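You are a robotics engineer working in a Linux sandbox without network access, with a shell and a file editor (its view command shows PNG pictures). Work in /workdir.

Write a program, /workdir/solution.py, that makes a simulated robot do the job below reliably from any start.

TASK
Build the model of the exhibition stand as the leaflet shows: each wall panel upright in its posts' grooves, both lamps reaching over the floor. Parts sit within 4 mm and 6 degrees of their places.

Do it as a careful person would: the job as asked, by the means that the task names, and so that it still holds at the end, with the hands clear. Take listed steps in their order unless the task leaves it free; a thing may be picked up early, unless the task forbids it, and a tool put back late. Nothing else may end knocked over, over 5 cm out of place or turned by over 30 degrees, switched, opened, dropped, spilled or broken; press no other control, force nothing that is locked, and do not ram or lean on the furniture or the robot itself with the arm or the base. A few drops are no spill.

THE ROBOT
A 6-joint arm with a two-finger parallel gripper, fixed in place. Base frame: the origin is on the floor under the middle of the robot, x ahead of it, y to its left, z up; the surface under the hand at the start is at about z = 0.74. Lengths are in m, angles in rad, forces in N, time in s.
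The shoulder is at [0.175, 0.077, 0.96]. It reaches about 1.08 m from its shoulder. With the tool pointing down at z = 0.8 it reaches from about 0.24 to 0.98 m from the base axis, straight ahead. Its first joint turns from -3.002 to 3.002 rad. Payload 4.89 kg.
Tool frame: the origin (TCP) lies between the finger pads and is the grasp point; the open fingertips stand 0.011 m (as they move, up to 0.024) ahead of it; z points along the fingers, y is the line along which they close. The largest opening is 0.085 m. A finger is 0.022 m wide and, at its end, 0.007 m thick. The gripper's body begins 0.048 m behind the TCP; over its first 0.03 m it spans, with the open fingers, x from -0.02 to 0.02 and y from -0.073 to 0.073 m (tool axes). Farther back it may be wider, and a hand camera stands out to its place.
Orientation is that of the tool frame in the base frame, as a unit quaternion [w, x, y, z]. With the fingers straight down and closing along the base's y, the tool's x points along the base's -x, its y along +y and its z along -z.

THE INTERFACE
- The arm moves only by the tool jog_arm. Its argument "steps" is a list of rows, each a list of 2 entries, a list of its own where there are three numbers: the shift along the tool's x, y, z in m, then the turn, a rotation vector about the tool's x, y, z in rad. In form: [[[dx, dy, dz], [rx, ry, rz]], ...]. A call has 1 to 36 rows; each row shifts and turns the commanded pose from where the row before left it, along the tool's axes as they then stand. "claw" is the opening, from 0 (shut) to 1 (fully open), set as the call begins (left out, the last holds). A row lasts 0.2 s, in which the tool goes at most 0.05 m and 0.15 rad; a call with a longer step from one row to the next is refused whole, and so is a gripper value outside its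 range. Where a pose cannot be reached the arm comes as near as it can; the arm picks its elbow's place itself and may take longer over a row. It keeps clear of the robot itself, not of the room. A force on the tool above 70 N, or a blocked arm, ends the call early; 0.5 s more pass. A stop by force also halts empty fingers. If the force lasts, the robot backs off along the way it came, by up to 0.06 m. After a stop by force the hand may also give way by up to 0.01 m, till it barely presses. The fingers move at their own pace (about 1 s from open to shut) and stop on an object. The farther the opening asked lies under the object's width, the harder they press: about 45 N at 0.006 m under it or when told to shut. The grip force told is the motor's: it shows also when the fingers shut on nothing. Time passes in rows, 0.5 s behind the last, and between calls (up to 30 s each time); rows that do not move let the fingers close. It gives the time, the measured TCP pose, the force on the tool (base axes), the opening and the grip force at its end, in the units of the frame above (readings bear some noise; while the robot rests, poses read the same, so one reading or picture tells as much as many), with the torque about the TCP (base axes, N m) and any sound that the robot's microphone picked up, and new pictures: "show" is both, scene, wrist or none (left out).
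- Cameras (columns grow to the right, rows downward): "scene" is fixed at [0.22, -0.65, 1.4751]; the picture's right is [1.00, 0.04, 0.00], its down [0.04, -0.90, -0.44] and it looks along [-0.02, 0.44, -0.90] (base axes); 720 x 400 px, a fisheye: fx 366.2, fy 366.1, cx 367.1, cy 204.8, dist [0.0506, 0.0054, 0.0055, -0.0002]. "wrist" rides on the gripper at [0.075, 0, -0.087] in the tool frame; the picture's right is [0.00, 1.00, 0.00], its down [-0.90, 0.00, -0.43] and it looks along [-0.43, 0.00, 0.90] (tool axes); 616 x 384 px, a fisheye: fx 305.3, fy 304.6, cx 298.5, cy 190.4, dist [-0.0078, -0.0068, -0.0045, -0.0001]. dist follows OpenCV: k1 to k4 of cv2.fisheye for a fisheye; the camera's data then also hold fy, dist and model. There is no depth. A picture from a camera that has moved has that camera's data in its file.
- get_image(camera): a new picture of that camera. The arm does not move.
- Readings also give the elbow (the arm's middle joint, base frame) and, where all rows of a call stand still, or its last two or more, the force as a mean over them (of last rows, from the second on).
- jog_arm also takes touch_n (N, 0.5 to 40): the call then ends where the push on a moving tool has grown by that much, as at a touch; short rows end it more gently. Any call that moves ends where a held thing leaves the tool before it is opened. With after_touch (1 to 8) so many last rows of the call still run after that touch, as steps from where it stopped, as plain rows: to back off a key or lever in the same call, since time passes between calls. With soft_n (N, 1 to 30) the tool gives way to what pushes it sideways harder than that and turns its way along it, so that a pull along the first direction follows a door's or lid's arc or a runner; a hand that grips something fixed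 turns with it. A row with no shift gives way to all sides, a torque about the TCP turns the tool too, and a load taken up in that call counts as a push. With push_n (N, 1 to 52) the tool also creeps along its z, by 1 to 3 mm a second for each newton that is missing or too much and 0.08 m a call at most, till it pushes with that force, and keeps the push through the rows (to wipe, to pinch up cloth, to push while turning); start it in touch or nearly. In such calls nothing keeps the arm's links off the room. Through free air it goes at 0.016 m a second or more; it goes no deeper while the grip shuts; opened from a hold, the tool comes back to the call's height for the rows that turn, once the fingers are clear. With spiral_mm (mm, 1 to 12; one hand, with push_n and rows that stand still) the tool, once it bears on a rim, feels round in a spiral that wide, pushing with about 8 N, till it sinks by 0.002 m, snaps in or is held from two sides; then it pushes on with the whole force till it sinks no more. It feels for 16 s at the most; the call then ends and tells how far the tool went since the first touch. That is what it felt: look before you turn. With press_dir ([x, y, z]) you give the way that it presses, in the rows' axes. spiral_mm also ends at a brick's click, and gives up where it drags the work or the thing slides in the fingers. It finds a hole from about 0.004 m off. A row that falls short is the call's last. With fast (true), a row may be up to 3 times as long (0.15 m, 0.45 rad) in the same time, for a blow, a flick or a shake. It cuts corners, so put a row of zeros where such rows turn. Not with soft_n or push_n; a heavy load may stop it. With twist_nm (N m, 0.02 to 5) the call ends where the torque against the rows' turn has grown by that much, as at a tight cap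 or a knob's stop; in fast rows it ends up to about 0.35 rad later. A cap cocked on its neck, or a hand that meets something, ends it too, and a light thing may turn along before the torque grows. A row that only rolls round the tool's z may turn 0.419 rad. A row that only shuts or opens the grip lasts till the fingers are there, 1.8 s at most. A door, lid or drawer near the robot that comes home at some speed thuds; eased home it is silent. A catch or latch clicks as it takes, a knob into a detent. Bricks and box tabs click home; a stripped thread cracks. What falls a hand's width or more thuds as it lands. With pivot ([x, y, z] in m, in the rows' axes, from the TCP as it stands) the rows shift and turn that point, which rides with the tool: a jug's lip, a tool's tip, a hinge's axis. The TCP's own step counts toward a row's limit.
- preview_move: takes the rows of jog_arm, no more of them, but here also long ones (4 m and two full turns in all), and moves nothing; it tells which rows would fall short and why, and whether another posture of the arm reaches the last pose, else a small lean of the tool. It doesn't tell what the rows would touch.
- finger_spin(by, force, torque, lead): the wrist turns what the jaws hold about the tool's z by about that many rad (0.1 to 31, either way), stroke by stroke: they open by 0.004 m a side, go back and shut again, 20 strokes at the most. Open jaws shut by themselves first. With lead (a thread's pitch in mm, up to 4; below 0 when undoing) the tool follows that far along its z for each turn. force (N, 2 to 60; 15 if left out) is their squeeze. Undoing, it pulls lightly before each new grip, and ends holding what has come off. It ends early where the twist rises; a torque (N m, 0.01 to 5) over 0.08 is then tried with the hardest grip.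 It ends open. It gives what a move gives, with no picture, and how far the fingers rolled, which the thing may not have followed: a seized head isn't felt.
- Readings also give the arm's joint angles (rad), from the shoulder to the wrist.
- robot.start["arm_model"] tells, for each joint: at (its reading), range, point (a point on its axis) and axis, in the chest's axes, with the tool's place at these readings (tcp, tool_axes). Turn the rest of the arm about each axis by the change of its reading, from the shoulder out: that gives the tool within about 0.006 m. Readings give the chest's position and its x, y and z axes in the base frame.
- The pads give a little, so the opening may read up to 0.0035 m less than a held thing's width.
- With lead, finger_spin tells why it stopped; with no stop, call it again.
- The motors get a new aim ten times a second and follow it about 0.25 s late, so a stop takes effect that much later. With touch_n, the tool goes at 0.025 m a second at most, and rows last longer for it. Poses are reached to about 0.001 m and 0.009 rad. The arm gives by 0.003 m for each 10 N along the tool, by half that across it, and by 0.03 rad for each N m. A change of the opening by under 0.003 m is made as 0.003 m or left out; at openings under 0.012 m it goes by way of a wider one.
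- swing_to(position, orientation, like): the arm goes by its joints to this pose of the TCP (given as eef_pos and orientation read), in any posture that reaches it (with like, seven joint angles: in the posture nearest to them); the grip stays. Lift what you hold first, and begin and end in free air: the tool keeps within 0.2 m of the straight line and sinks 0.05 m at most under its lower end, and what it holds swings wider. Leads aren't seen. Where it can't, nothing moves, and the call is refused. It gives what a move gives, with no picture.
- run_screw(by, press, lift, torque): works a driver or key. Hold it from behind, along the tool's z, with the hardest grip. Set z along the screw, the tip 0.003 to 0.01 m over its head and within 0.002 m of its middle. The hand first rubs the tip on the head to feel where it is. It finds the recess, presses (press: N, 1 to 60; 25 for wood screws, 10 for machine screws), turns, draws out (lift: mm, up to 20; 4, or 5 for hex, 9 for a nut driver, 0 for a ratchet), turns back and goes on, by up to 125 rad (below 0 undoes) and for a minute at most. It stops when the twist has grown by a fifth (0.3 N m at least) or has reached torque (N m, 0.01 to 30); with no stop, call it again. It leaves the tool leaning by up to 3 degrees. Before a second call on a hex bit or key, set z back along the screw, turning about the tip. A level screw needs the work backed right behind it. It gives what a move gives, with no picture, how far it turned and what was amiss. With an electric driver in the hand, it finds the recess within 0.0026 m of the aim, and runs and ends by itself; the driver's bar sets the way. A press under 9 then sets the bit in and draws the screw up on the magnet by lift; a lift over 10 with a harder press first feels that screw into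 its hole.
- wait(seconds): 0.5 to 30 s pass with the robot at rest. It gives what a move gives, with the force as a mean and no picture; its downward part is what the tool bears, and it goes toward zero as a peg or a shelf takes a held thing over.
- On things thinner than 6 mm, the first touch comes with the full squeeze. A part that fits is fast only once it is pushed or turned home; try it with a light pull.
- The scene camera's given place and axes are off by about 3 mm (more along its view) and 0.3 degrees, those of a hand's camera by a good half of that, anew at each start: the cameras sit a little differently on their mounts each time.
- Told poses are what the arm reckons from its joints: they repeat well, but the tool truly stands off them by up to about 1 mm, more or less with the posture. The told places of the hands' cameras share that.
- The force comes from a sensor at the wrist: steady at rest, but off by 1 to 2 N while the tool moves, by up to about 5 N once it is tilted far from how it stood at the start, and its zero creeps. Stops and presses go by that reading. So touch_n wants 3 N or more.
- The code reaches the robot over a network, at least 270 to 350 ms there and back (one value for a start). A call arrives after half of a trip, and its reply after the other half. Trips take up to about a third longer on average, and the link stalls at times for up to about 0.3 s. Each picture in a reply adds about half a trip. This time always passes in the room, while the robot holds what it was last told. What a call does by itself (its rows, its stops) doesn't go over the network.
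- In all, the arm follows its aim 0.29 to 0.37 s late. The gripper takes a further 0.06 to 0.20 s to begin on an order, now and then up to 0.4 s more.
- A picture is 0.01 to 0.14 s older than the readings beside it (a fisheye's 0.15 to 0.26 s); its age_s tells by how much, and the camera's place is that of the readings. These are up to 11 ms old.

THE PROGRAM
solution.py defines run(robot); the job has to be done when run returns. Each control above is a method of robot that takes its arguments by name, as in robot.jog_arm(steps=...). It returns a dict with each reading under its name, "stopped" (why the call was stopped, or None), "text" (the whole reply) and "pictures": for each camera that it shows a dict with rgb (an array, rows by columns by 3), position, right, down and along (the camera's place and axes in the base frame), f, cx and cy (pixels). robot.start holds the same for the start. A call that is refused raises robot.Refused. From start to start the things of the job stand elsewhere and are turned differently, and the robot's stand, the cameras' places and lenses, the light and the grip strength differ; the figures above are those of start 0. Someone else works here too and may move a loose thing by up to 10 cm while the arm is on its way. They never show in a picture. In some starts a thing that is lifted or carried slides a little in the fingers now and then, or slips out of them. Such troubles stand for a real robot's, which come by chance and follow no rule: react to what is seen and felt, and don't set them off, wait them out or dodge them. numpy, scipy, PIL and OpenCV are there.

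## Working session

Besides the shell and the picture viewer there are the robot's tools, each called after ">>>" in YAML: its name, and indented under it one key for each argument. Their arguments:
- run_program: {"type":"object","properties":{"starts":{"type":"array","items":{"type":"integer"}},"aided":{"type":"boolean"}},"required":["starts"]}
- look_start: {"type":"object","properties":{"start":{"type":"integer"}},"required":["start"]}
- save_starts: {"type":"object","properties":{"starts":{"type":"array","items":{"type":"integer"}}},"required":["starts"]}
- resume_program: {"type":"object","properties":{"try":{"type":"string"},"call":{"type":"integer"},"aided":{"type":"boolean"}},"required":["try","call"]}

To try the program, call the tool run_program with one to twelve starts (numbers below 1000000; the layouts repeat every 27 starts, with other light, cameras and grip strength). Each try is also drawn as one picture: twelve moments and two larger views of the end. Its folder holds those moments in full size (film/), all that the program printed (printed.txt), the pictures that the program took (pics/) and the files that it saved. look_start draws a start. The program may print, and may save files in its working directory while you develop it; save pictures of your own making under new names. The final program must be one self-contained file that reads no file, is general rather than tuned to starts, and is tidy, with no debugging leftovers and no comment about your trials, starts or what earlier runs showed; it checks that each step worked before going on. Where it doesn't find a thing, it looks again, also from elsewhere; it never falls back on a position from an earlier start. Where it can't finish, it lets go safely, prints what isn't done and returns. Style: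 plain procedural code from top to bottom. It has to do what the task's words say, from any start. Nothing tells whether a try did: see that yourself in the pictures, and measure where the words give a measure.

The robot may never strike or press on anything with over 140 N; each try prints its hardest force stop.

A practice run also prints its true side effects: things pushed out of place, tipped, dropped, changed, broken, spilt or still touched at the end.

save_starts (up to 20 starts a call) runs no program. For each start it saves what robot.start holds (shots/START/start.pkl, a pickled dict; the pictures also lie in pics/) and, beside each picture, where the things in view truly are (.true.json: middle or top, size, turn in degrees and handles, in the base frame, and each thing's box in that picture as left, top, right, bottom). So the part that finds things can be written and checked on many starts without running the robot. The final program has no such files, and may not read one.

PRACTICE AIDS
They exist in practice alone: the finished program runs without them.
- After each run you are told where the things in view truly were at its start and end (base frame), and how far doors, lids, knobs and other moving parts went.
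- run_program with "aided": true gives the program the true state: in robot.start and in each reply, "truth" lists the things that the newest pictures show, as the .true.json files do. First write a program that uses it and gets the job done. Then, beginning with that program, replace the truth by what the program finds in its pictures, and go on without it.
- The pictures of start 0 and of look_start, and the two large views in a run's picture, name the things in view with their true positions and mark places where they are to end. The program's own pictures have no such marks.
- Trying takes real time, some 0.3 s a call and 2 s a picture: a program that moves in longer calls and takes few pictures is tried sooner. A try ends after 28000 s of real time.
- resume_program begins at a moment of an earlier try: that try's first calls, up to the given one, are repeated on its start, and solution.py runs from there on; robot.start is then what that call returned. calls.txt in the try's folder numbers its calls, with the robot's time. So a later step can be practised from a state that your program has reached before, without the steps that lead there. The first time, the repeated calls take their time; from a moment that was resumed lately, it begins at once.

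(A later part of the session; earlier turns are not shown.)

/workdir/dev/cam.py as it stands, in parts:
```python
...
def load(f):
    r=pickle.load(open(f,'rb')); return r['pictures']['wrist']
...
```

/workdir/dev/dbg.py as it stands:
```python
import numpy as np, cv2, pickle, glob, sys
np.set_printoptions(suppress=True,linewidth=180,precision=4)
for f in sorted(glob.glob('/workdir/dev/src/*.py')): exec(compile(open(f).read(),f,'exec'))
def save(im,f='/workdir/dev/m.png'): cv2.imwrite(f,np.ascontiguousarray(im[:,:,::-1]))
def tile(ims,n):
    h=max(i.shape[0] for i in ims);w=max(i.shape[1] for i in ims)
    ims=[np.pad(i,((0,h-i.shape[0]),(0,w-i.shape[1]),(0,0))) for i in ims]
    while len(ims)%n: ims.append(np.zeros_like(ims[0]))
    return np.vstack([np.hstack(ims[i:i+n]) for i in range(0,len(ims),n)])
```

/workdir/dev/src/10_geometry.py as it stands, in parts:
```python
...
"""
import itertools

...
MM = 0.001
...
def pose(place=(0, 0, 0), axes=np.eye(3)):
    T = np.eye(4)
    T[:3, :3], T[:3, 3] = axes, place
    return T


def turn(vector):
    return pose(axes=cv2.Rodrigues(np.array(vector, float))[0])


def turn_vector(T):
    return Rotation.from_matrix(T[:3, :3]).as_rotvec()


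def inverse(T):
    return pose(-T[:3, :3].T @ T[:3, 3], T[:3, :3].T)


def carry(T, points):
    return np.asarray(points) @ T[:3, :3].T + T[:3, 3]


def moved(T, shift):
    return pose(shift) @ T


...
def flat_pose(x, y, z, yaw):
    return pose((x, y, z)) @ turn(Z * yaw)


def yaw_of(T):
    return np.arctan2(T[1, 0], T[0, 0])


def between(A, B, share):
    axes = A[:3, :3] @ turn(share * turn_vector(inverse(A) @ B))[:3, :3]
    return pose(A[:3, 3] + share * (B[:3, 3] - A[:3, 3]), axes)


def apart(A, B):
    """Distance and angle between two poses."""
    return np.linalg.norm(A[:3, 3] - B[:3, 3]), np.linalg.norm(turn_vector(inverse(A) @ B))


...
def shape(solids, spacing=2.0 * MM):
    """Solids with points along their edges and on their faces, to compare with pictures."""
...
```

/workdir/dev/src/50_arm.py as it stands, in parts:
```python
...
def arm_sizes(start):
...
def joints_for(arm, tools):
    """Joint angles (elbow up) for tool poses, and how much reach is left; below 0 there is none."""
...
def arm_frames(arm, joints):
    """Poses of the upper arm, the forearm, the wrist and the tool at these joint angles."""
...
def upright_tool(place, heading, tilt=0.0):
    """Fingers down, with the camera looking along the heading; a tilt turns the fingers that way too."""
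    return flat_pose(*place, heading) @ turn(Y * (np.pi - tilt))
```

View /workdir/start0/pics/000_scene.png

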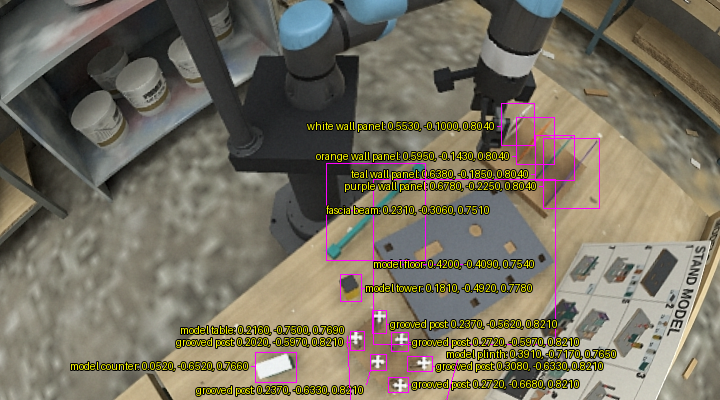

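```bash
cd /workdir/dev; python3 -c "
from dbg import *
import cam
ims=[cam.load(f'../runs/004_start0/a{i}.pkl')['rgb'] for i in range(6)]
save(tile(ims,3))
import json
for s in range(27):
    st=pickle.load(open(f'../shots/{s}/start.pkl','rb'))
    th={}
    for f in glob.glob(f'../shots/{s}/pics/*.true.json'):
        for t in json.load(open(f))['things']: th.setdefault(t['name'],set()).add((*t['centre'][:2],t['yaw']))
    fl=list(th.get('model floor',[(0,0,0)]))[0]
    print(s,st['eef_pos'],st['joint angles'][0],'floor',fl,'az',round(np.degrees(np.arctan2(fl[1],fl[0]-.06))),'r',round(np.hypot(fl[1],fl[0]-.06),2),'tcp az',round(np.degrees(np.arctan2(st['eef_pos'][1],st['eef_pos'][0]-.06))),st['pictures']['scene']['position'].round(2),len(th))
"
```

```text
0 [0.396, -0.2611, 0.999] -0.981 floor (0.42, -0.409, -149.0) az -49 r 0.54 tcp az -38 [ 0.22 -0.65  1.48] 11
1 [0.56, 0.1395, 1.0167] 0.01 floor (0.504, 0.555, -45.0) az 51 r 0.71 tcp az 16 [0.4  0.65 1.48] 11
2 [0.3934, 0.2703, 1.0047] 0.363 floor (0.545, 0.641, -52.0) az 53 r 0.8 tcp az 39 [0.22 0.65 1.32] 11
3 [0.083, 0.4896, 1.0128] 1.246 floor (0.546, 0.585, -51.0) az 50 r 0.76 tcp az 87 [ 0.22 -0.65  1.48] 11
4 [0.5601, 0.0079, 1.0519] -0.255 floor (0.535, 0.572, -44.0) az 50 r 0.74 tcp az 1 [0.05 0.65 1.48] 11
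5 [0.0831, 0.6004, 1.0515] 1.307 floor (0.485, 0.671, -46.0) az 58 r 0.79 tcp az 88 [0.4  0.5  1.48] 11
6 [0.1213, 0.4274, 0.9978] 1.112 floor (0.594, 0.594, -47.0) az 48 r 0.8 tcp az 82 [ 0.4  -0.5   1.48] 11
7 [0.5425, 0.0075, 1.0819] -0.267 floor (0.41, 0.591, -43.0) az 59 r 0.69 tcp az 1 [0.05 0.65 1.32] 11
8 [0.2252, 0.5993, 0.9901] 1.086 floor (0.477, 0.55, -42.0) az 53 r 0.69 tcp az 75 [0.4  0.5  1.48] 11
9 [0.4321, 0.1933, 1.0163] 0.154 floor (0.494, 0.64, 147.0) az 56 r 0.77 tcp az 27 [0.22 0.5  1.48] 11
10 [0.3588, 0.289, 1.0316] 0.44 floor (0.515, 0.424, -38.0) az 43 r 0.62 tcp az 44 [0.4  0.5  1.32] 11
11 [0.4368, 0.2734, 1.0673] 0.337 floor (0.525, 0.555, -49.0) az 50 r 0.72 tcp az 36 [0.22 0.5  1.48] 11
12 [0.5585, -0.0499, 1.0539] -0.37 floor (0.561, 0.52, 141.0) az 46 r 0.72 tcp az -6 [0.05 0.65 1.48] 11
13 [0.3686, 0.5226, 1.0562] 0.815 floor (0.524, 0.663, 122.0) az 55 r 0.81 tcp az 59 [0.4  0.65 1.32] 11
14 [0.4806, -0.0557, 0.9915] -0.454 floor (0.531, 0.539, -53.0) az 49 r 0.72 tcp az -8 [0.05 0.65 1.48] 11
15 [0.223, 0.4554, 1.0273] 0.946 floor (0.449, 0.577, -47.0) az 56 r 0.7 tcp az 70 [0.22 0.65 1.48] 11
16 [0.5585, -0.0471, 1.0868] -0.365 floor (0.692, -0.348, 45.0) az -29 r 0.72 tcp az -5 [0.4  0.65 1.48] 11
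17 [0.048, 0.4476, 1.0308] 1.293 floor (0.47, 0.698, -39.0) az 60 r 0.81 tcp az 92 [0.05 0.65 1.31] 11
18 [0.2146, 0.4375, 1.085] 0.939 floor (0.509, 0.613, -44.0) az 54 r 0.76 tcp az 71 [ 0.22 -0.65  1.48] 11
19 [0.2621, 0.4824, 0.9936] 0.915 floor (0.552, 0.539, -45.0) az 48 r 0.73 tcp az 67 [0.22 0.5  1.48] 11
20 [0.0393, 0.5431, 1.0886] 1.36 floor (0.456, 0.607, 130.0) az 57 r 0.72 tcp az 92 [ 0.4  -0.65  1.48] 11
21 [0.5721, 0.0713, 1.0256] -0.124 floor (0.55, 0.582, 148.0) az 50 r 0.76 tcp az 8 [0.22 0.65 1.48] 11
22 [0.2384, 0.4453, 1.0568] 0.906 floor (0.612, 0.522, -42.0) az 43 r 0.76 tcp az 68 [ 0.4  -0.5   1.48] 11
23 [0.3446, 0.349, 1.0105] 0.586 floor (0.317, 0.631, 146.0) az 68 r 0.68 tcp az 51 [0.22 0.65 1.48] 11
24 [0.2697, 0.5336, 1.0896] 0.958 floor (0.385, 0.675, -48.0) az 64 r 0.75 tcp az 69 [0.4  0.65 1.48] 11
25 [0.4174, -0.1304, 1.0541] -0.71 floor (0.653, -0.035, 101.0) az -3 r 0.59 tcp az -20 [ 0.4  -0.65  1.48] 11
26 [0.1792, 0.4457, 1.0855] 1.016 floor (0.43, 0.638, -45.0) az 60 r 0.74 tcp az 75 [0.05 0.65 1.48] 11
```

View /workdir/dev/m.png

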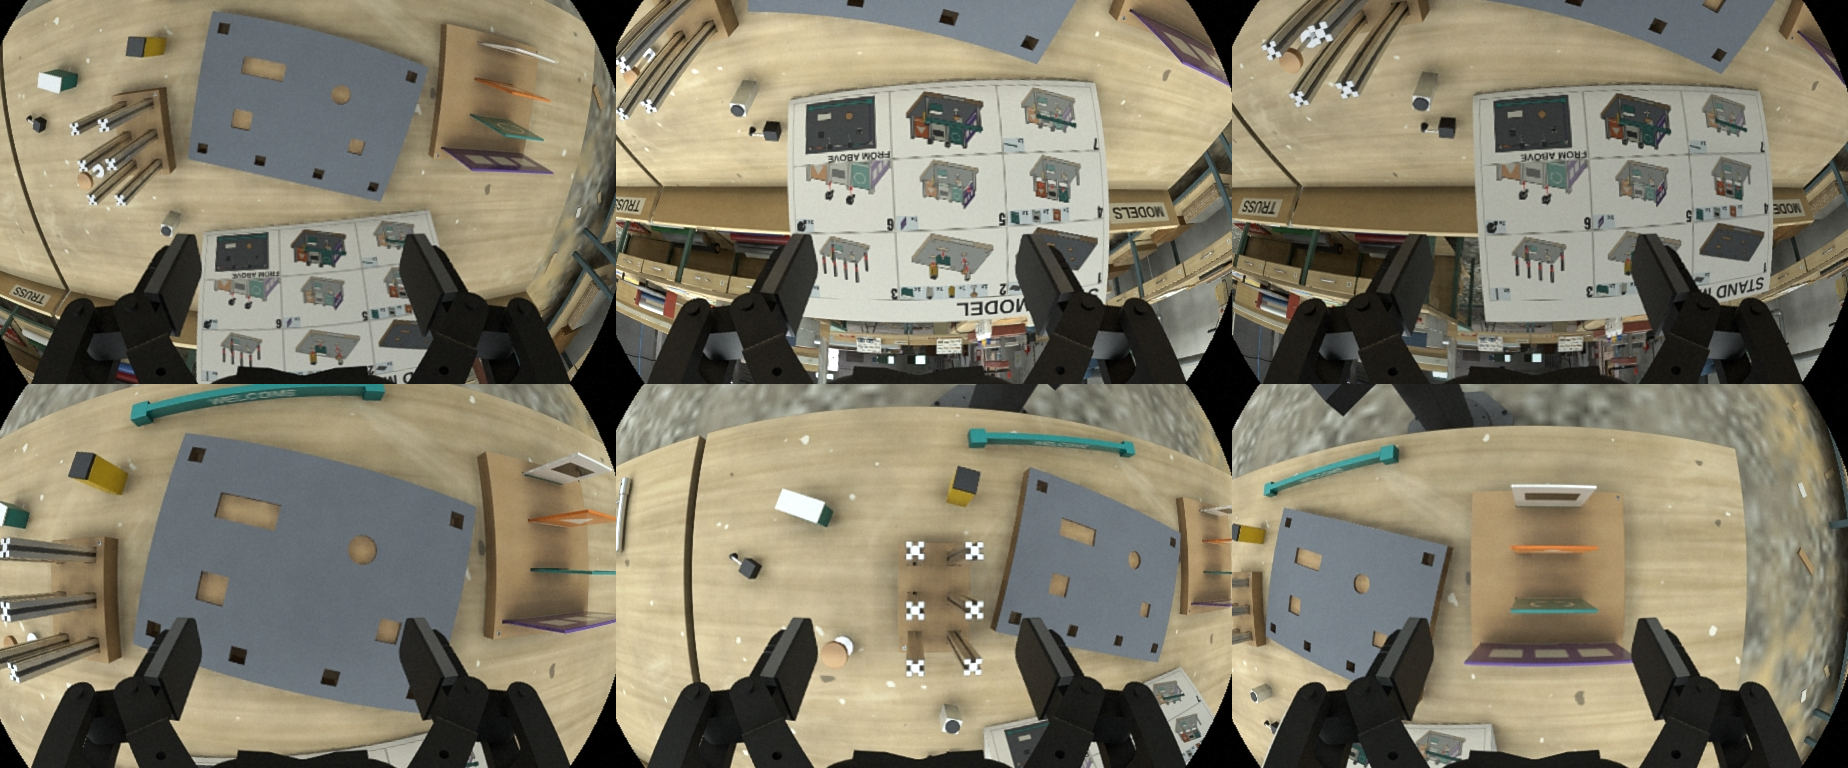

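```bash
cd /workdir/dev; cat > lay.py <<'EOF'
from dbg import *
import json
def layout(s):
    st=pickle.load(open(f'/workdir/shots/{s}/start.pkl','rb'))
    th={}
    for f in glob.glob(f'/workdir/shots/{s}/pics/*.true.json'):
        for t in json.load(open(f))['things']:
            th.setdefault(t['name'],{})[tuple(t['centre'])]=t
    return st,{k:list(v.values()) for k,v in th.items()}
def TP(t): return flat_pose(t['centre'][0],t['centre'][1],t['foot_top_z'][0],t['yaw']*DEG)
EOF
python3 -c "
from lay import *
for s in range(27):
    st,th=layout(s); arm=arm_sizes(st); F=TP(th['model floor'][0]); F[2,3]=0.768
    out=[]
    for name,x,y,yaw,deep in (('teal',-92,92,0,.09),('white',0,92,0,.09),('orange',92,92,0,.09),('purple',-138,0,90,.09),('beam',0,-92,0,.02)):
        best=[]
        for lim in (0,30,60):
            b=-1
            for flip in (0,180):
                for tilt in np.arange(-lim,lim+1,5):
                  for off in ((0,) if lim==0 else (-.02,0,.02) if name not in('purple','beam') else (-.06,0,.06)):
                    T=F@flat_pose(x*MM,y*MM,0.132+0.004,(yaw+flip)*DEG)@upright_tool((off,0,deep),0,tilt*DEG)
                    w=T[:3,3]-arm['hand']*T[:3,2]-arm['foot']
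                    j,m=joints_for(arm,T); b=max(b,m[0])
            best.append(round(b*1000))
        out.append(f'{name} {best}')
    print(s,*out)
"
```

```text
0 teal [205, 240, 261] white [224, 239, 244] orange [231, 238, 242] purple [269, 442, 528] beam [421, 439, 446]
1 teal [57, 82, 97] white [70, 80, 83] orange [74, 82, 88] purple [129, 310, 390] beam [269, 281, 285]
2 teal [-1000, 4, 33] white [-1000, 13, 32] orange [0, 14, 22] purple [25, 195, 264] beam [177, 213, 229]
3 teal [4, 41, 64] white [24, 44, 56] orange [34, 41, 43] purple [73, 248, 321] beam [220, 243, 255]
4 teal [28, 48, 60] white [39, 46, 47] orange [40, 50, 60] purple [104, 286, 367] beam [238, 246, 248]
5 teal [-1000, 12, 39] white [-1000, 19, 36] orange [7, 19, 24] purple [36, 208, 279] beam [187, 218, 233]
6 teal [-1000, -1000, 10] white [-1000, -1000, -1000] orange [-1000, -1000, 4] purple [51, 233, 310] beam [185, 195, 198]
7 teal [72, 112, 137] white [94, 115, 127] orange [105, 112, 113] purple [138, 311, 387] beam [290, 314, 328]
8 teal [78, 99, 112] white [89, 96, 98] orange [90, 102, 112] purple [151, 333, 416] beam [289, 298, 300]
9 teal [175, 200, 223] white [183, 193, 201] orange [179, 190, 192] purple [83, 269, 355] beam [32, 40, 44]
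10 teal [160, 168, 174] white [153, 176, 197] orange [136, 175, 203] purple [242, 434, 537] beam [351, 378, 399]
11 teal [41, 73, 92] white [58, 73, 81] orange [65, 68, 70] purple [111, 289, 366] beam [256, 272, 281]
12 teal [215, 251, 281] white [229, 248, 266] orange [231, 234, 234] purple [122, 305, 394] beam [82, 94, 105]
13 teal [174, 216, 242] white [142, 202, 243] orange [100, 177, 232] purple [104, 288, 369] beam [3, 57, 78]
14 teal [46, 84, 108] white [66, 87, 99] orange [77, 84, 85] purple [113, 287, 362] beam [263, 286, 299]
15 teal [63, 104, 130] white [85, 108, 122] orange [98, 106, 108] purple [129, 301, 375] beam [281, 308, 322]
16 teal [246, 264, 271] white [226, 264, 287] orange [194, 254, 293] purple [169, 359, 452] beam [85, 116, 129]
17 teal [-1000, -1000, 10] white [-1000, -1000, 0] orange [-1000, -1000, -1000] purple [33, 211, 285] beam [174, 190, 199]
18 teal [9, 37, 55] white [24, 37, 43] orange [30, 34, 37] purple [81, 260, 337] beam [222, 236, 243]
19 teal [43, 60, 69] white [52, 55, 55] orange [50, 64, 77] purple [120, 304, 387] beam [251, 257, 258]
20 teal [244, 264, 272] white [223, 263, 288] orange [190, 251, 292] purple [168, 358, 449] beam [82, 115, 129]
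21 teal [174, 218, 248] white [193, 219, 243] orange [201, 211, 219] purple [79, 259, 343] beam [45, 61, 74]
22 teal [25, 28, 28] white [23, 37, 50] orange [13, 39, 60] purple [109, 297, 384] beam [223, 239, 251]
23 teal [277, 282, 282] white [264, 288, 300] orange [238, 286, 315] purple [196, 387, 485] beam [123, 141, 152]
24 teal [5, 67, 110] white [39, 86, 115] orange [64, 94, 112] purple [61, 219, 283] beam [225, 288, 311]
25 teal [309, 378, 423] white [338, 384, 423] orange [354, 379, 400] purple [218, 385, 482] beam [208, 236, 252]
26 teal [22, 67, 96] white [47, 75, 93] orange [62, 75, 80] purple [87, 256, 327] beam [241, 274, 291]
```

```bash
cd /workdir; head -c 5000 runs/007_start10/printed.txt; echo ------; head -c 5000 runs/008_start10/printed.txt
```

```text
move [0.4738 0.4031 1.    ] err [-0.3 -0.3 -0.3] [ 0.0008 -0.0018 -0.0032] None 2.3 [0.538, 0.22, 0.0, 1.698, 1.92, 1.571, -0.244]
[0, 0, 0] [0, 0, 0] -> [0.  0.  0.1] [0. 0. 0.] [0.538, 0.22, 0.0, 1.698, 1.918, 1.571, -0.244] [-0.7, 0.5, 0.7] 3.4
[0, 0, 0] [0, 0, 0] -> [0. 0. 0.] [-1.  2. -0.] [0.538, 0.22, 0.0, 1.698, 1.918, 1.571, -0.244] [-1.0, 0.5, 0.9] 4.6
[0.2, 0, 0] [0, 0, 0] -> [0. 0. 0.] [0. 0. 0.] [0.538, 0.22, 0.0, 1.698, 1.918, 1.571, -0.244] [-0.8, 0.1, 0.5] 5.8
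[0.2, 0, 0] [0, 0, 0] -> [0. 0. 0.] [ 1. -2.  0.] [0.538, 0.22, 0.0, 1.698, 1.918, 1.571, -0.244] [-0.9, 0.4, 0.9] 7.1
[0.2, 0, 0] [0, 0, 0] -> [0. 0. 0.] [-1.  2. -0.] [0.538, 0.22, 0.0, 1.698, 1.918, 1.571, -0.244] [-1.0, 0.4, 1.1] 8.3
[0.2, 0, 0] [0, 0, 0] -> [ 1.2 -0.6  0. ] [ 1. -2.  0.] [0.536, 0.216, 0.0, 1.702, 1.92, 1.571, -0.246] [-0.6, 1.1, 1.1] 9.5
[0.2, 0, 0] [0, 0, 0] -> [0. 0. 0.] [-1.  2. -0.] [0.536, 0.216, 0.0, 1.702, 1.92, 1.571, -0.246] [-0.4, 1.1, 1.2] 10.7
[0.2, 0, 0] [0, 0, 0] -> [0. 0. 0.] [ 1. -2.  0.] [0.536, 0.216, 0.0, 1.702, 1.92, 1.571, -0.246] [-0.3, 1.2, 1.2] 11.9
[0.2, 0, 0] [0, 0, 0] -> [0. 0. 0.] [-1.  2. -0.] [0.536, 0.216, 0.0, 1.702, 1.92, 1.571, -0.246] [-0.4, 1.3, 1.3] 13.1
[0.2, 0, 0] [0, 0, 0] -> [0. 0. 0.] [0. 0. 0.] [0.536, 0.216, 0.0, 1.702, 1.92, 1.571, -0.246] [-0.4, 1.1, 1.4] 14.3
[-0.5, 0, 0] [0, 0, 0] -> [0. 0. 0.] [0. 0. 0.] [0.536, 0.216, 0.0, 1.702, 1.92, 1.571, -0.246] [-0.6, 1.3, 1.3] 15.6
[-0.5, 0, 0] [0, 0, 0] -> [0. 0. 0.] [0. 0. 0.] [0.536, 0.216, 0.0, 1.702, 1.92, 1.571, -0.246] [-0.7, 1.0, 1.2] 16.8
[-0.5, 0, 0] [0, 0, 0] -> [-1.  -0.1  0. ] [0. 0. 0.] [0.536, 0.22, 0.0, 1.698, 1.918, 1.571, -0.246] [-0.1, 0.5, 0.8] 18.0
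[-0.5, 0, 0] [0, 0, 0] -> [-0.4  0.9  0. ] [0. 0. 0.] [0.538, 0.22, 0.0, 1.698, 1.918, 1.571, -0.244] [-0.6, 0.5, 0.6] 19.2
[-0.5, 0, 0] [0, 0, 0] -> [-0.8 -0.3  0.2] [0. 0. 0.] [0.538, 0.222, 0.0, 1.695, 1.918, 1.571, -0.244] [-0.6, 0.8, 1.1] 20.4
[-0.5, 0, 0] [0, 0, 0] -> [0. 0. 0.] [0. 0. 0.] [0.538, 0.222, 0.0, 1.695, 1.918, 1.571, -0.244] [-0.7, 0.8, 1.2] 21.7
[0, 0.5, 0] [0, 0, 0] -> [0. 0. 0.] [0. 0. 0.] [0.538, 0.222, 0.0, 1.695, 1.918, 1.571, -0.244] [-0.7, 0.7, 1.1] 23.0
[0, 0.5, 0] [0, 0, 0] -> [-0.3  1.  -0.1] [0. 0. 0.] [0.539, 0.223, 0.0, 1.695, 1.918, 1.571, -0.243] [-0.6, 0.8, 0.6] 24.2
[0, 0.5, 0] [0, 0, 0] -> [0. 0. 0.] [0. 0. 0.] [0.539, 0.223, 0.0, 1.695, 1.918, 1.571, -0.243] [-0.8, 0.6, 1.1] 25.4
[0, 0.5, 0] [0, 0, 0] -> [-0.4  0.8 -0.2] [0. 0. 0.] [0.541, 0.223, 0.0, 1.693, 1.918, 1.571, -0.241] [-0.3, 0.5, 0.8] 26.6
[0, 0.5, 0] [0, 0, 0] -> [0. 0. 0.] [ 1. -2.  0.] [0.541, 0.223, 0.0, 1.693, 1.918, 1.571, -0.241] [-0.5, 0.6, 0.5] 27.8
[0, 0.5, 0] [0, 0, 0] -> [-0.1  1.   0.2] [-1.  2. -0.] [0.543, 0.223, 0.0, 1.693, 1.918, 1.571, -0.239] [-1.1, 0.6, 0.7] 29.0
[0, 2, 0] [0, 0, 0] -> [ 0.4  2.  -0.2] [ 1. -2.  0.] [0.546, 0.223, 0.0, 1.695, 1.918, 1.571, -0.236] [-0.9, 1.2, 0.7] 30.3
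[0, 2, 0] [0, 0, 0] -> [-0.5  2.1 -0. ] [-1.  2. -0.] [0.55, 0.225, 0.0, 1.693, 1.918, 1.571, -0.232] [-0.7, 0.7, 0.5] 31.5
[0, 2, 0] [0, 0, 0] -> [ 0.3  2.1 -0.8] [ 1. -2.  0.] [0.553, 0.223, 0.0, 1.691, 1.916, 1.571, -0.229] [-0.7, 0.4, -0.2] 32.7
[0, -2, 0] [0, 0, 0] -> [ 0.7 -2.3  0.2] [0. 0. 0.] [0.55, 0.222, 0.0, 1.695, 1.916, 1.571, -0.234] [0.3, 0.6, 0.4] 34.5
[0, -2, 0] [0, 0, 0] -> [-0.4 -2.1  0.3] [0. 0. 0.] [0.546, 0.222, 0.0, 1.693, 1.916, 1.571, -0.236] [-0.1, 0.4, 0.4] 36.3
[0, -2, 0] [0, 0, 0] -> [-0.4 -1.8 -0.2] [0. 0. 0.] [0.543, 0.223, 0.0, 1.691, 1.916, 1.571, -0.239] [-0.4, 1.0, -0.1] 38.1
[0, 0, 10] [0, 0, 0] -> [-0.2 -0.3  9.6] [-1.  2. -0.] [0.543, 0.232, 0.0, 1.709, 1.941, 1.571, -0.239] [0.6, 0.6, 0.3] 39.7
[0, 0, 10] [0, 0, 0] -> [ 0.   0.  10.4] [0. 0. 0.] [0.543, 0.241, 0.0, 1.724, 1.967, 1.571, -0.239] [0.2, 0.8, 1.2] 41.3
[0, 0, 10] [0, 0, 0] -> [ 0.   0.1 10. ] [0. 0. 0.] [0.543, 0.25, 0.0, 1.74, 1.991, 1.571, -0.239] [0.4, 0.9, 0.2] 42.9
[0, 0, -10] [0, 0, 0] -> [ 0.2 -0.1 -9.7] [ 1. -2.  0.] [0.543, 0.241, 0.0, 1.726, 1.967, 1.571, -0.239] [-0.7, 0.9, 0.6] 45.2
[0, 0, -10] [0, 0, 0] -> [  0.2   0.2 -10.2] [0. 0. 0.] [0.543, 0.23, 0.0, 1.71, 1.943, 1.571, -0.239] [-0.4, 0.9, -0.2] 47.4
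[0, 0, -10] [0, 0, 0] -> [ -0.2  -0.1 -10. ] [-1.  2. -0.] [0.543, 0.223, 0.0, 1.693, 1.916, 1.571, -0.239] [-0.1, 0.9, 0.5] 49.7
[0, 0, 0] [3, 0, 0] -> [0. 0. 0.] [0. 0. 0.] [0.543, 0.223, 0.0, 1.693, 1.916, 1.571, -0.239] [-0.3, 0.7, 0.3] 50.9
[0, 0, 0] [3, 0, 0] -> [0. 0. 0.] [0. 0. 0.] [0.543, 0.223, 0.0, 1.693, 1.916, 1.571, -0.239] [-0.2, 0.6, 0.2] 52.1
[0, 0, 0] [3, 0, 0] -> [0. 0. 0.] [ 8.  1. -0.] [0.546, 0.223, 0.0, 1.691, 1.916, 1.58, -0.236] [0.2, 0.9, 0.2] 53.4
[0, 0, 0] [3, 0, 0] -> [-0.1  0.1 -0. ] [0. 0. 0.] [0.546, 0.223, 0.0, 1.691, 1.916, 1.58, -0.236] [-0.3, 0.9, 0.0] 54.6
[0, 0, 0] [3, 0, 0] -> [0. 0. 0.] [0. 0. 0.] [0.546, 0.223, 0.0, 1.691, 1.916, 1.58, -0.236] [0.1, 0.8, -0.2] 55.8
[0, 0, 0] [0, 3, 0] -> [ 0.1  0.1 -0. ] [10.  2. -0.] [0.552, 0.225, 0.0, 1.689, 1.915, 1.588, -0.232] [-0.4, 0.4, 0.0] 57.1
[0, 0, 0] [0, 3,------
time_s: 1.8
eef_pos: [0.4739, 0.4032, 0.9995]
orientation: [-0.003, -0.382, 0.924, 0.0]
contact_force: [-0.1, 0.8, 1.5]
ft_torque: [-0.07, -0.02, 0.0]
grip_width: 0.0853
finger_force: 0.1
joint angles: [0.538, 0.223, 0.0, 1.691, 1.911, 1.571, -0.246]
elbow: [0.1369, 0.0541, 1.3743]
chest position: [-0.0001, -0.0001, 0.96]
chest axes: [[1.0, 0.0, -0.0001], [0.0, 1.0, 0.0], [0.0001, 0.0, 1.0]]
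move [0.4596 0.3889 1.    ] err [-0.4  0.5  0.7] [ 0.0007 -0.0029  0.0009] None 68.4 [0.576, 0.457, 0.0, 1.321, 1.292, 1.672, -0.185]
 0.04]
grip_width: 0.0853
finger_force: 0.0
joint angles: [0.576, 0.457, 0.0, 1.321, 1.292, 1.672, -0.185]
elbow: [0.2139, 0.108, 1.341]
joints allow a turn about the tool's z of: [3.142, -2.793]
chest position: [-0.0002, -0.0002, 0.96]
chest axes: [[1.0, 0.0, 0.0], [0.0, 1.0, 0.0], [0.0, 0.0, 1.0]]
move [0.4596 0.3889 1.    ] err [ 0.6 -0.5 -1.4] [0.002  0.0012 0.0001] None 70.7 [0.59, 0.66, 0.0, 1.058, 0.927, 1.709, -0.14]
3]
grip_width: 0.0853
finger_force: 0.0
joint angles: [0.59, 0.66, 0.0, 1.058, 0.927, 1.709, -0.14]
elbow: [0.273, 0.1509, 1.296]
joints allow a turn about the tool's z of: [3.142, -2.793]
chest position: [-0.0001, -0.0002, 0.96]
chest axes: [[1.0, 0.0, -0.0001], [0.0, 1.0, 0.0], [0.0001, 0.0, 1.0]]
move [0.4596 0.3889 1.    ] err [-0.6  0.3  0.9] [-0.0027 -0.0013 -0.0013] None 72.8 [0.602, 0.873, 0.0, 0.787, 0.564, 1.735, -0.082]
0.01]
grip_width: 0.0853
finger_force: 0.1
joint angles: [0.602, 0.873, 0.0, 0.787, 0.564, 1.735, -0.082]
elbow: [0.324, 0.1901, 1.2328]
joints allow a turn about the tool's z of: [3.142, -2.967]
chest position: [-0.0002, -0.0002, 0.96]
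chest axes: [[1.0, 0.0, 0.0], [0.0, 1.0, 0.0], [0.0, 0.0, 1.0]]
```

```bash
cd /workdir/dev; python3 -c "
from lay import *
for s in range(27):
    st,th=layout(s); c=st['pictures']['wrist']; q=st['orientation']
    T=pose(st['eef_pos'],Rotation.from_quat([*q[1:],q[0]]).as_matrix())
    C=pose(c['position'],np.array([c['right'],c['down'],c['along']]).T)
    M=inverse(T)@C
    F=TP(th['model floor'][0]); B=inverse(F)@TP(th['fascia beam'][0])
    loose=[(k[6:10],(carry(inverse(F),v[0]['centre'])[:2]*1000).round().astype(int).tolist()) for k,v in th.items() if k.startswith('model') and 'floor' not in k]
    print(s,M[:3,3],M[:3,2],c['f'],c['cx'],c['rgb'].shape,'beam',(B[:2,3]*1000).round(),round(yaw_of(B)/DEG),loose)
"
```

```text
0 [ 0.0741 -0.0001 -0.0867] [-0.4295 -0.0015  0.9031] 305.3 298.5 (384, 616, 3) beam [ 109. -186.] 18 [('coun', [441, 19]), ('plin', [183, 249]), ('towe', [248, -52]), ('tabl', [350, 187])]
1 [ 0.0763  0.0002 -0.0863] [-0.4307  0.0003  0.9026] 305.3 298.5 (384, 616, 3) beam [ -27. -158.] -6 [('coun', [226, -107]), ('plin', [344, 33]), ('towe', [277, -167]), ('tabl', [465, -35])]
2 [ 0.0746 -0.0006 -0.0869] [-0.4312 -0.002   0.9022] 305.3 298.5 (384, 616, 3) beam [  21. -162.] 7 [('coun', [325, -71]), ('plin', [279, -190]), ('towe', [-22, -217]), ('tabl', [225, -165])]
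3 [ 0.0757  0.0007 -0.0868] [-0.4301  0.0007  0.9028] 305.3 298.5 (384, 616, 3) beam [ -90. -221.] -171 [('coun', [438, 45]), ('plin', [226, -179]), ('towe', [395, -84]), ('tabl', [132, -166])]
4 [ 0.0761  0.0004 -0.0864] [-0.4314 -0.0001  0.9021] 305.3 298.5 (384, 616, 3) beam [   6. -166.] -179 [('coun', [472, 22]), ('plin', [190, 246]), ('towe', [389, 48]), ('tabl', [409, -212])]
5 [ 0.0759 -0.0003 -0.0866] [-0.4323  0.0016  0.9018] 305.3 298.5 (384, 616, 3) beam [  -2. -173.] -170 [('coun', [479, -117]), ('plin', [386, 15]), ('towe', [286, -93]), ('tabl', [291, -163])]
6 [ 0.0755 -0.0004 -0.0866] [-0.429   0.0007  0.9033] 305.3 298.5 (384, 616, 3) beam [   9. -225.] 1 [('coun', [238, -122]), ('plin', [-89, -174]), ('towe', [356, 131]), ('tabl', [66, -172])]
7 [ 0.0749 -0.0003 -0.087 ] [-0.4301  0.0006  0.9028] 305.3 298.5 (384, 616, 3) beam [-112. -177.] -3 [('coun', [174, -181]), ('plin', [367, 32]), ('towe', [259, -177]), ('tabl', [357, 101])]
8 [ 0.0754 -0.0001 -0.0873] [-0.4279 -0.0005  0.9039] 305.3 298.5 (384, 616, 3) beam [ -36. -182.] 176 [('coun', [285, -167]), ('plin', [255, 249]), ('towe', [373, 29]), ('tabl', [433, 28])]
9 [ 0.0749 -0.0008 -0.0867] [-0.4309 -0.0027  0.9024] 305.3 298.5 (384, 616, 3) beam [241. 177.] 172 [('coun', [-184, 232]), ('plin', [-474, -95]), ('towe', [-416, 313]), ('tabl', [-358, 86])]
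10 [ 0.0758 -0.0011 -0.0865] [-0.4299  0.0009  0.9028] 305.3 298.5 (384, 616, 3) beam [ -75. -185.] -3 [('coun', [359, -140]), ('plin', [57, 194]), ('towe', [210, 160]), ('tabl', [466, -5])]
11 [ 0.0748 -0.0007 -0.087 ] [-0.4296  0.0013  0.9031] 305.3 298.5 (384, 616, 3) beam [ 195. -147.] -176 [('coun', [270, 222]), ('plin', [486, -106]), ('towe', [410, -49]), ('tabl', [532, -12])]
12 [ 0.0744  0.0005 -0.0868] [-0.4304  0.0005  0.9027] 305.3 298.5 (384, 616, 3) beam [ 52. 179.] 168 [('coun', [-243, 201]), ('plin', [-322, 151]), ('towe', [-426, 48]), ('tabl', [-353, -60])]
13 [ 0.0742 -0.0004 -0.0865] [-0.4311 -0.0004  0.9023] 305.3 298.5 (384, 616, 3) beam [-11. 217.] 2 [('coun', [-522, 25]), ('plin', [-314, 143]), ('towe', [-259, 97]), ('tabl', [-416, 15])]
14 [ 0.0752  0.0006 -0.0869] [-0.4293  0.      0.9032] 305.3 298.5 (384, 616, 3) beam [ -18. -182.] 6 [('coun', [351, -38]), ('plin', [266, -101]), ('towe', [210, 210]), ('tabl', [319, -140])]
15 [ 0.0742  0.0009 -0.087 ] [-0.429  -0.      0.9033] 305.3 298.5 (384, 616, 3) beam [ -58. -173.] 7 [('coun', [232, -113]), ('plin', [361, 48]), ('towe', [287, 185]), ('tabl', [304, 284])]
16 [ 0.0745 -0.0002 -0.0868] [-0.4298 -0.0003  0.9029] 305.3 298.5 (384, 616, 3) beam [111. 192.] -7 [('coun', [-222, -123]), ('plin', [-302, 149]), ('towe', [-432, -80]), ('tabl', [-204, 101])]
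17 [ 0.0747 -0.0009 -0.0862] [-0.431  -0.0034  0.9023] 305.3 298.5 (384, 616, 3) beam [ -59. -179.] -177 [('plin', [176, -203]), ('towe', [266, -159]), ('tabl', [444, -175]), ('lamp', [383, -67])]
18 [ 0.0755  0.001  -0.0868] [-0.4294 -0.0004  0.9032] 305.3 298.5 (384, 616, 3) beam [ -87. -155.] -2 [('coun', [412, 53]), ('plin', [191, -175]), ('towe', [198, 187]), ('tabl', [339, -133])]
19 [ 0.075   0.0008 -0.0867] [-0.4308 -0.0001  0.9024] 305.3 298.5 (384, 616, 3) beam [-112. -238.] -7 [('coun', [378, 30]), ('plin', [363, 93]), ('towe', [448, 52]), ('tabl', [273, -157])]
20 [ 0.0741 -0.0001 -0.0863] [-0.4295  0.0006  0.9031] 305.3 298.5 (384, 616, 3) beam [ -9. 240.] -177 [('coun', [-235, 143]), ('plin', [-102, 178]), ('towe', [-351, -16]), ('tabl', [-370, 112])]
21 [ 0.075   0.0007 -0.0868] [-0.4306 -0.0019  0.9025] 305.3 298.5 (384, 616, 3) beam [-16. 224.] 165 [('coun', [-207, 202]), ('plin', [-293, 173]), ('towe', [-378, 12]), ('tabl', [-508, 104])]
22 [ 0.0751  0.0012 -0.0868] [-0.4285  0.0001  0.9035] 305.3 298.5 (384, 616, 3) beam [  24. -200.] -12 [('coun', [207, -215]), ('plin', [285, -147]), ('towe', [208, 174]), ('tabl', [221, -126])]
23 [ 0.0743 -0.0004 -0.0867] [-0.4286  0.0006  0.9035] 305.3 298.5 (384, 616, 3) beam [-50. 210.] 165 [('coun', [-356, 218]), ('plin', [-366, -61]), ('towe', [-512, 132]), ('tabl', [-424, 277])]
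24 [ 0.0747  0.0006 -0.0869] [-0.4304  0.0006  0.9026] 305.3 298.5 (384, 616, 3) beam [ -33. -207.] 4 [('coun', [305, 153]), ('plin', [269, 309]), ('towe', [413, 46]), ('tabl', [401, -197])]
25 [ 0.0752 -0.001  -0.0866] [-0.4315 -0.0004  0.902 ] 305.3 298.5 (384, 616, 3) beam [ 80. 203.] 166 [('coun', [-338, 25]), ('plin', [-467, 81]), ('towe', [-226, 264]), ('tabl', [-242, 160])]
26 [ 0.0746  0.0005 -0.0868] [-0.4315  0.002   0.9021] 305.3 298.5 (384, 616, 3) beam [   4. -182.] -2 [('coun', [200, -135]), ('plin', [366, -166]), ('towe', [210, 183]), ('tabl', [349, 1])]
```

```bash
cd /workdir/dev; cat > src/30_camera.py <<'EOF'


# ---------------------------------------------------------------- the camera

def camera_pose(picture):
    axes = np.array([picture["right"], picture["down"], picture["along"]]).T
    return pose(picture["position"], Rotation.from_matrix(axes).as_matrix())


def to_pixels(view, local):
    """Fisheye projection of points given in the camera's axes."""
    off_axis = np.hypot(local[..., 0], local[..., 1]) + 1e-12
    angle = np.minimum(np.arctan2(off_axis, local[..., 2]), 1.45)
    bent = angle * np.polyval(view["lens"], angle * angle)
    return view["centre"] + view["focal"] * local[..., :2] * (bent / off_axis)[..., None]


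def project(view, points):
    return to_pixels(view, carry(inverse(view["eye"]), points))


def rays(view, pixels):
    flat = (np.asarray(pixels, float) - view["centre"]) / view["focal"]
    bent = np.linalg.norm(flat, axis=-1) + 1e-12
    angle = bent
    for _ in range(6):
        angle = bent / np.polyval(view["lens"], np.minimum(angle, 1.45) ** 2)
    local = np.concatenate([flat * (np.sin(angle) / bent)[..., None], np.cos(angle)[..., None]], axis=-1)
    return local @ view["eye"][:3, :3].T


def sample(image, pixels, how=cv2.INTER_LINEAR):
    """The image's values at an array of pixels; zero outside the image."""
    flat = np.reshape(pixels, (-1, 2)).astype(np.float32)
    padded = np.resize(flat, (len(flat) // 512 + 1, 512, 2))
    values = cv2.remap(image, padded, None, how).reshape(-1, *image.shape[2:])
    return values[:len(flat)].reshape(*np.shape(pixels)[:-1], *image.shape[2:])
EOF
cat > src/60_moves.py <<'EOF'


# ---------------------------------------------------------------- moving

class Trouble(Exception):
    """A step that did not work out."""


def take_reply(job, reply):
    job.reply = reply
    w, x, y, z = reply["orientation"]
    job.tool = pose(reply["eef_pos"], Rotation.from_quat([x, y, z, w]).as_matrix())
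    job.width = reply["grip_width"]


def jog(job, poses, **options):
    """Runs through the poses, one row each, and keeps track of where the arm is aimed."""
    for first in range(0, len(poses), 36):
        stations = [job.aim] + list(poses[first:first + 36])
        steps = [inverse(A) @ B for A, B in zip(stations, stations[1:])]
        rows = [[step[:3, 3].round(7).tolist(), turn_vector(step).round(7).tolist()] for step in steps]
        now = {key: value for key, value in options.items() if key != "show" or first + 36 >= len(poses)}
        take_reply(job, job.robot.jog_arm(steps=rows, **now))
        job.aim = stations[-1]
        distance, angle = apart(job.tool, job.aim)
        if job.reply["stopped"] or distance > 8 * MM or angle > 0.06:
            fine = [between(A, B, share) for A, B in zip(stations, stations[1:]) for share in np.linspace(0, 1, 26)]
            job.aim = min(fine, key=lambda T: np.dot(apart(T, job.tool), (1, 0.05)))
            return False
    return True


def settle_aim(job):
    """In free air the arm stands within a millimetre and half a degree of its aim."""
    shift = job.tool[:3, 3] - job.aim[:3, 3]
    twist = turn_vector(job.tool @ inverse(job.aim))
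    job.aim = pose(job.aim[:3, 3] + shift - np.clip(shift, -0.9 * MM, 0.9 * MM),
                   turn(twist - np.clip(twist, -0.007, 0.007))[:3, :3] @ job.aim[:3, :3])


def line(A, B, step=0.04):
    distance, angle = apart(A, B)
    count = int(max(distance / step, angle / (3.3 * step))) + 1
    return [between(A, B, (k + 1) / count) for k in range(count)]


def arc(arm, A, B, step=0.04):
    """Poses from A to B, evenly in the joints."""
    ends = joints_for(arm, [A, B])[0]
    count = 1
    while True:
        poses = arm_frames(arm, np.linspace(*ends, count + 1))[3]
        sizes = np.array([apart(P, Q) for P, Q in zip(poses, poses[1:])]) / (step, 3.3 * step)
        if sizes.max() <= 1.1:
            return list(poses[1:-1]) + [B]
        count = int(count * sizes.max()) + 1


def glide(job, poses, **options):
    """A move through free air, which has to arrive."""
    arrived = jog(job, poses, **options)
    settle_aim(job)
    if not arrived:
        raise Trouble("the arm did not arrive: " + (job.reply["stopped"] or "it fell short"))


def snap(job, poses=(), **options):
    """Takes a picture with the wrist camera, after a move if one is given."""
    last = poses[-1] if len(poses) else job.aim
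    glide(job, list(poses) + [last], show="wrist", **options)
    picture = job.reply["pictures"]["wrist"]
    job.tool = camera_pose(picture) @ inverse(job.told_mount)
    return {"rgb": picture["rgb"], "tool": job.tool, "eye": job.tool @ job.mount, "opening": job.width,
            "focal": np.array([picture["f"], picture["fy"]]), "centre": np.array([picture["cx"], picture["cy"]]),
            "lens": np.r_[picture["dist"][::-1], 1.0]}


def polar(job, radius, bearing, z):
    return np.r_[job.arm["foot"][:2] + radius * np.array([np.cos(bearing), np.sin(bearing)]), z]


def bearing_of(job, point):
    """The distance and the direction of a point from the arm's first axis."""
    x, y = point[:2] - job.arm["foot"][:2]
    return np.hypot(x, y), np.arctan2(y, x)


def begin(robot):
    job = SimpleNamespace(robot=robot, arm=arm_sizes(robot.start))
    take_reply(job, robot.start)
    job.tool[:3, :3] = Rotation.from_matrix(np.transpose(robot.start["arm_model"]["tool_axes"])).as_matrix()
    job.aim = job.tool
    job.mount = job.told_mount = inverse(job.tool) @ camera_pose(robot.start["pictures"]["wrist"])
    return job
EOF
sed -i 's/^import itertools$/import itertools\nfrom types import SimpleNamespace/' src/10_geometry.py
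cat > build.py <<'EOF'
#!/usr/bin/env python3
"""build.py [extra.py ...]: concatenates src/*.py (and dev extras) into solution.py"""
import glob,sys
parts=sorted(glob.glob('/workdir/dev/src/*.py'))+sys.argv[1:]
open('/workdir/solution.py','w').write(''.join(open(f).read() for f in parts))
EOF
cat > x_survey.py <<'EOF'

import pickle
def run(robot):
    job = begin(robot)
    truth = {}
    def note():
        for t in job.reply.get('truth') or []: truth.setdefault(t['name'], {})[tuple(t['centre'])] = t
    note()
    views = []
    def look(T):
        try:
            views.append(snap(job, arc(job.arm, job.aim, T), claw=1)); note()
        except Trouble as e:
            print(e, job.reply['text'][:600])
    r0, b0 = bearing_of(job, job.tool[:3, 3])
    glide(job, line(job.aim, moved(job.aim, Z * (1.15 - job.aim[2, 3]))))
    look(upright_tool(polar(job, 0.5, b0, 1.2), b0, 0.1))
    for k in (1, -1):
        if 'model floor' not in truth: look(upright_tool(polar(job, 0.5, b0 + k * 0.8, 1.2), b0 + k * 0.8, 0.1))
    r, b = bearing_of(job, np.array(list(truth['model floor'])[0]))
    far = np.clip(r + 0.1, 0.62, 0.79)
    for d in (-0.33, 0, 0.33):
        a = b + d * 1.4 / r * 0.9
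        look(upright_tool(polar(job, far - 0.27, a, 1.12), a))
    for d in (0.5, 0.25, 0, -0.25, -0.5):
        a = b + d / far
        look(upright_tool(polar(job, far, a, 1.09), a))
    pickle.dump((views, truth, job.arm, job.mount), open('survey.pkl', 'wb'))
    print(job.reply['time_s'], {k: len(v) for k, v in truth.items()})
EOF
python3 build.py x_survey.py; python3 -c "
import sys; sys.path.insert(0,'/workdir'); import solution"
```

```text
(no output)
```

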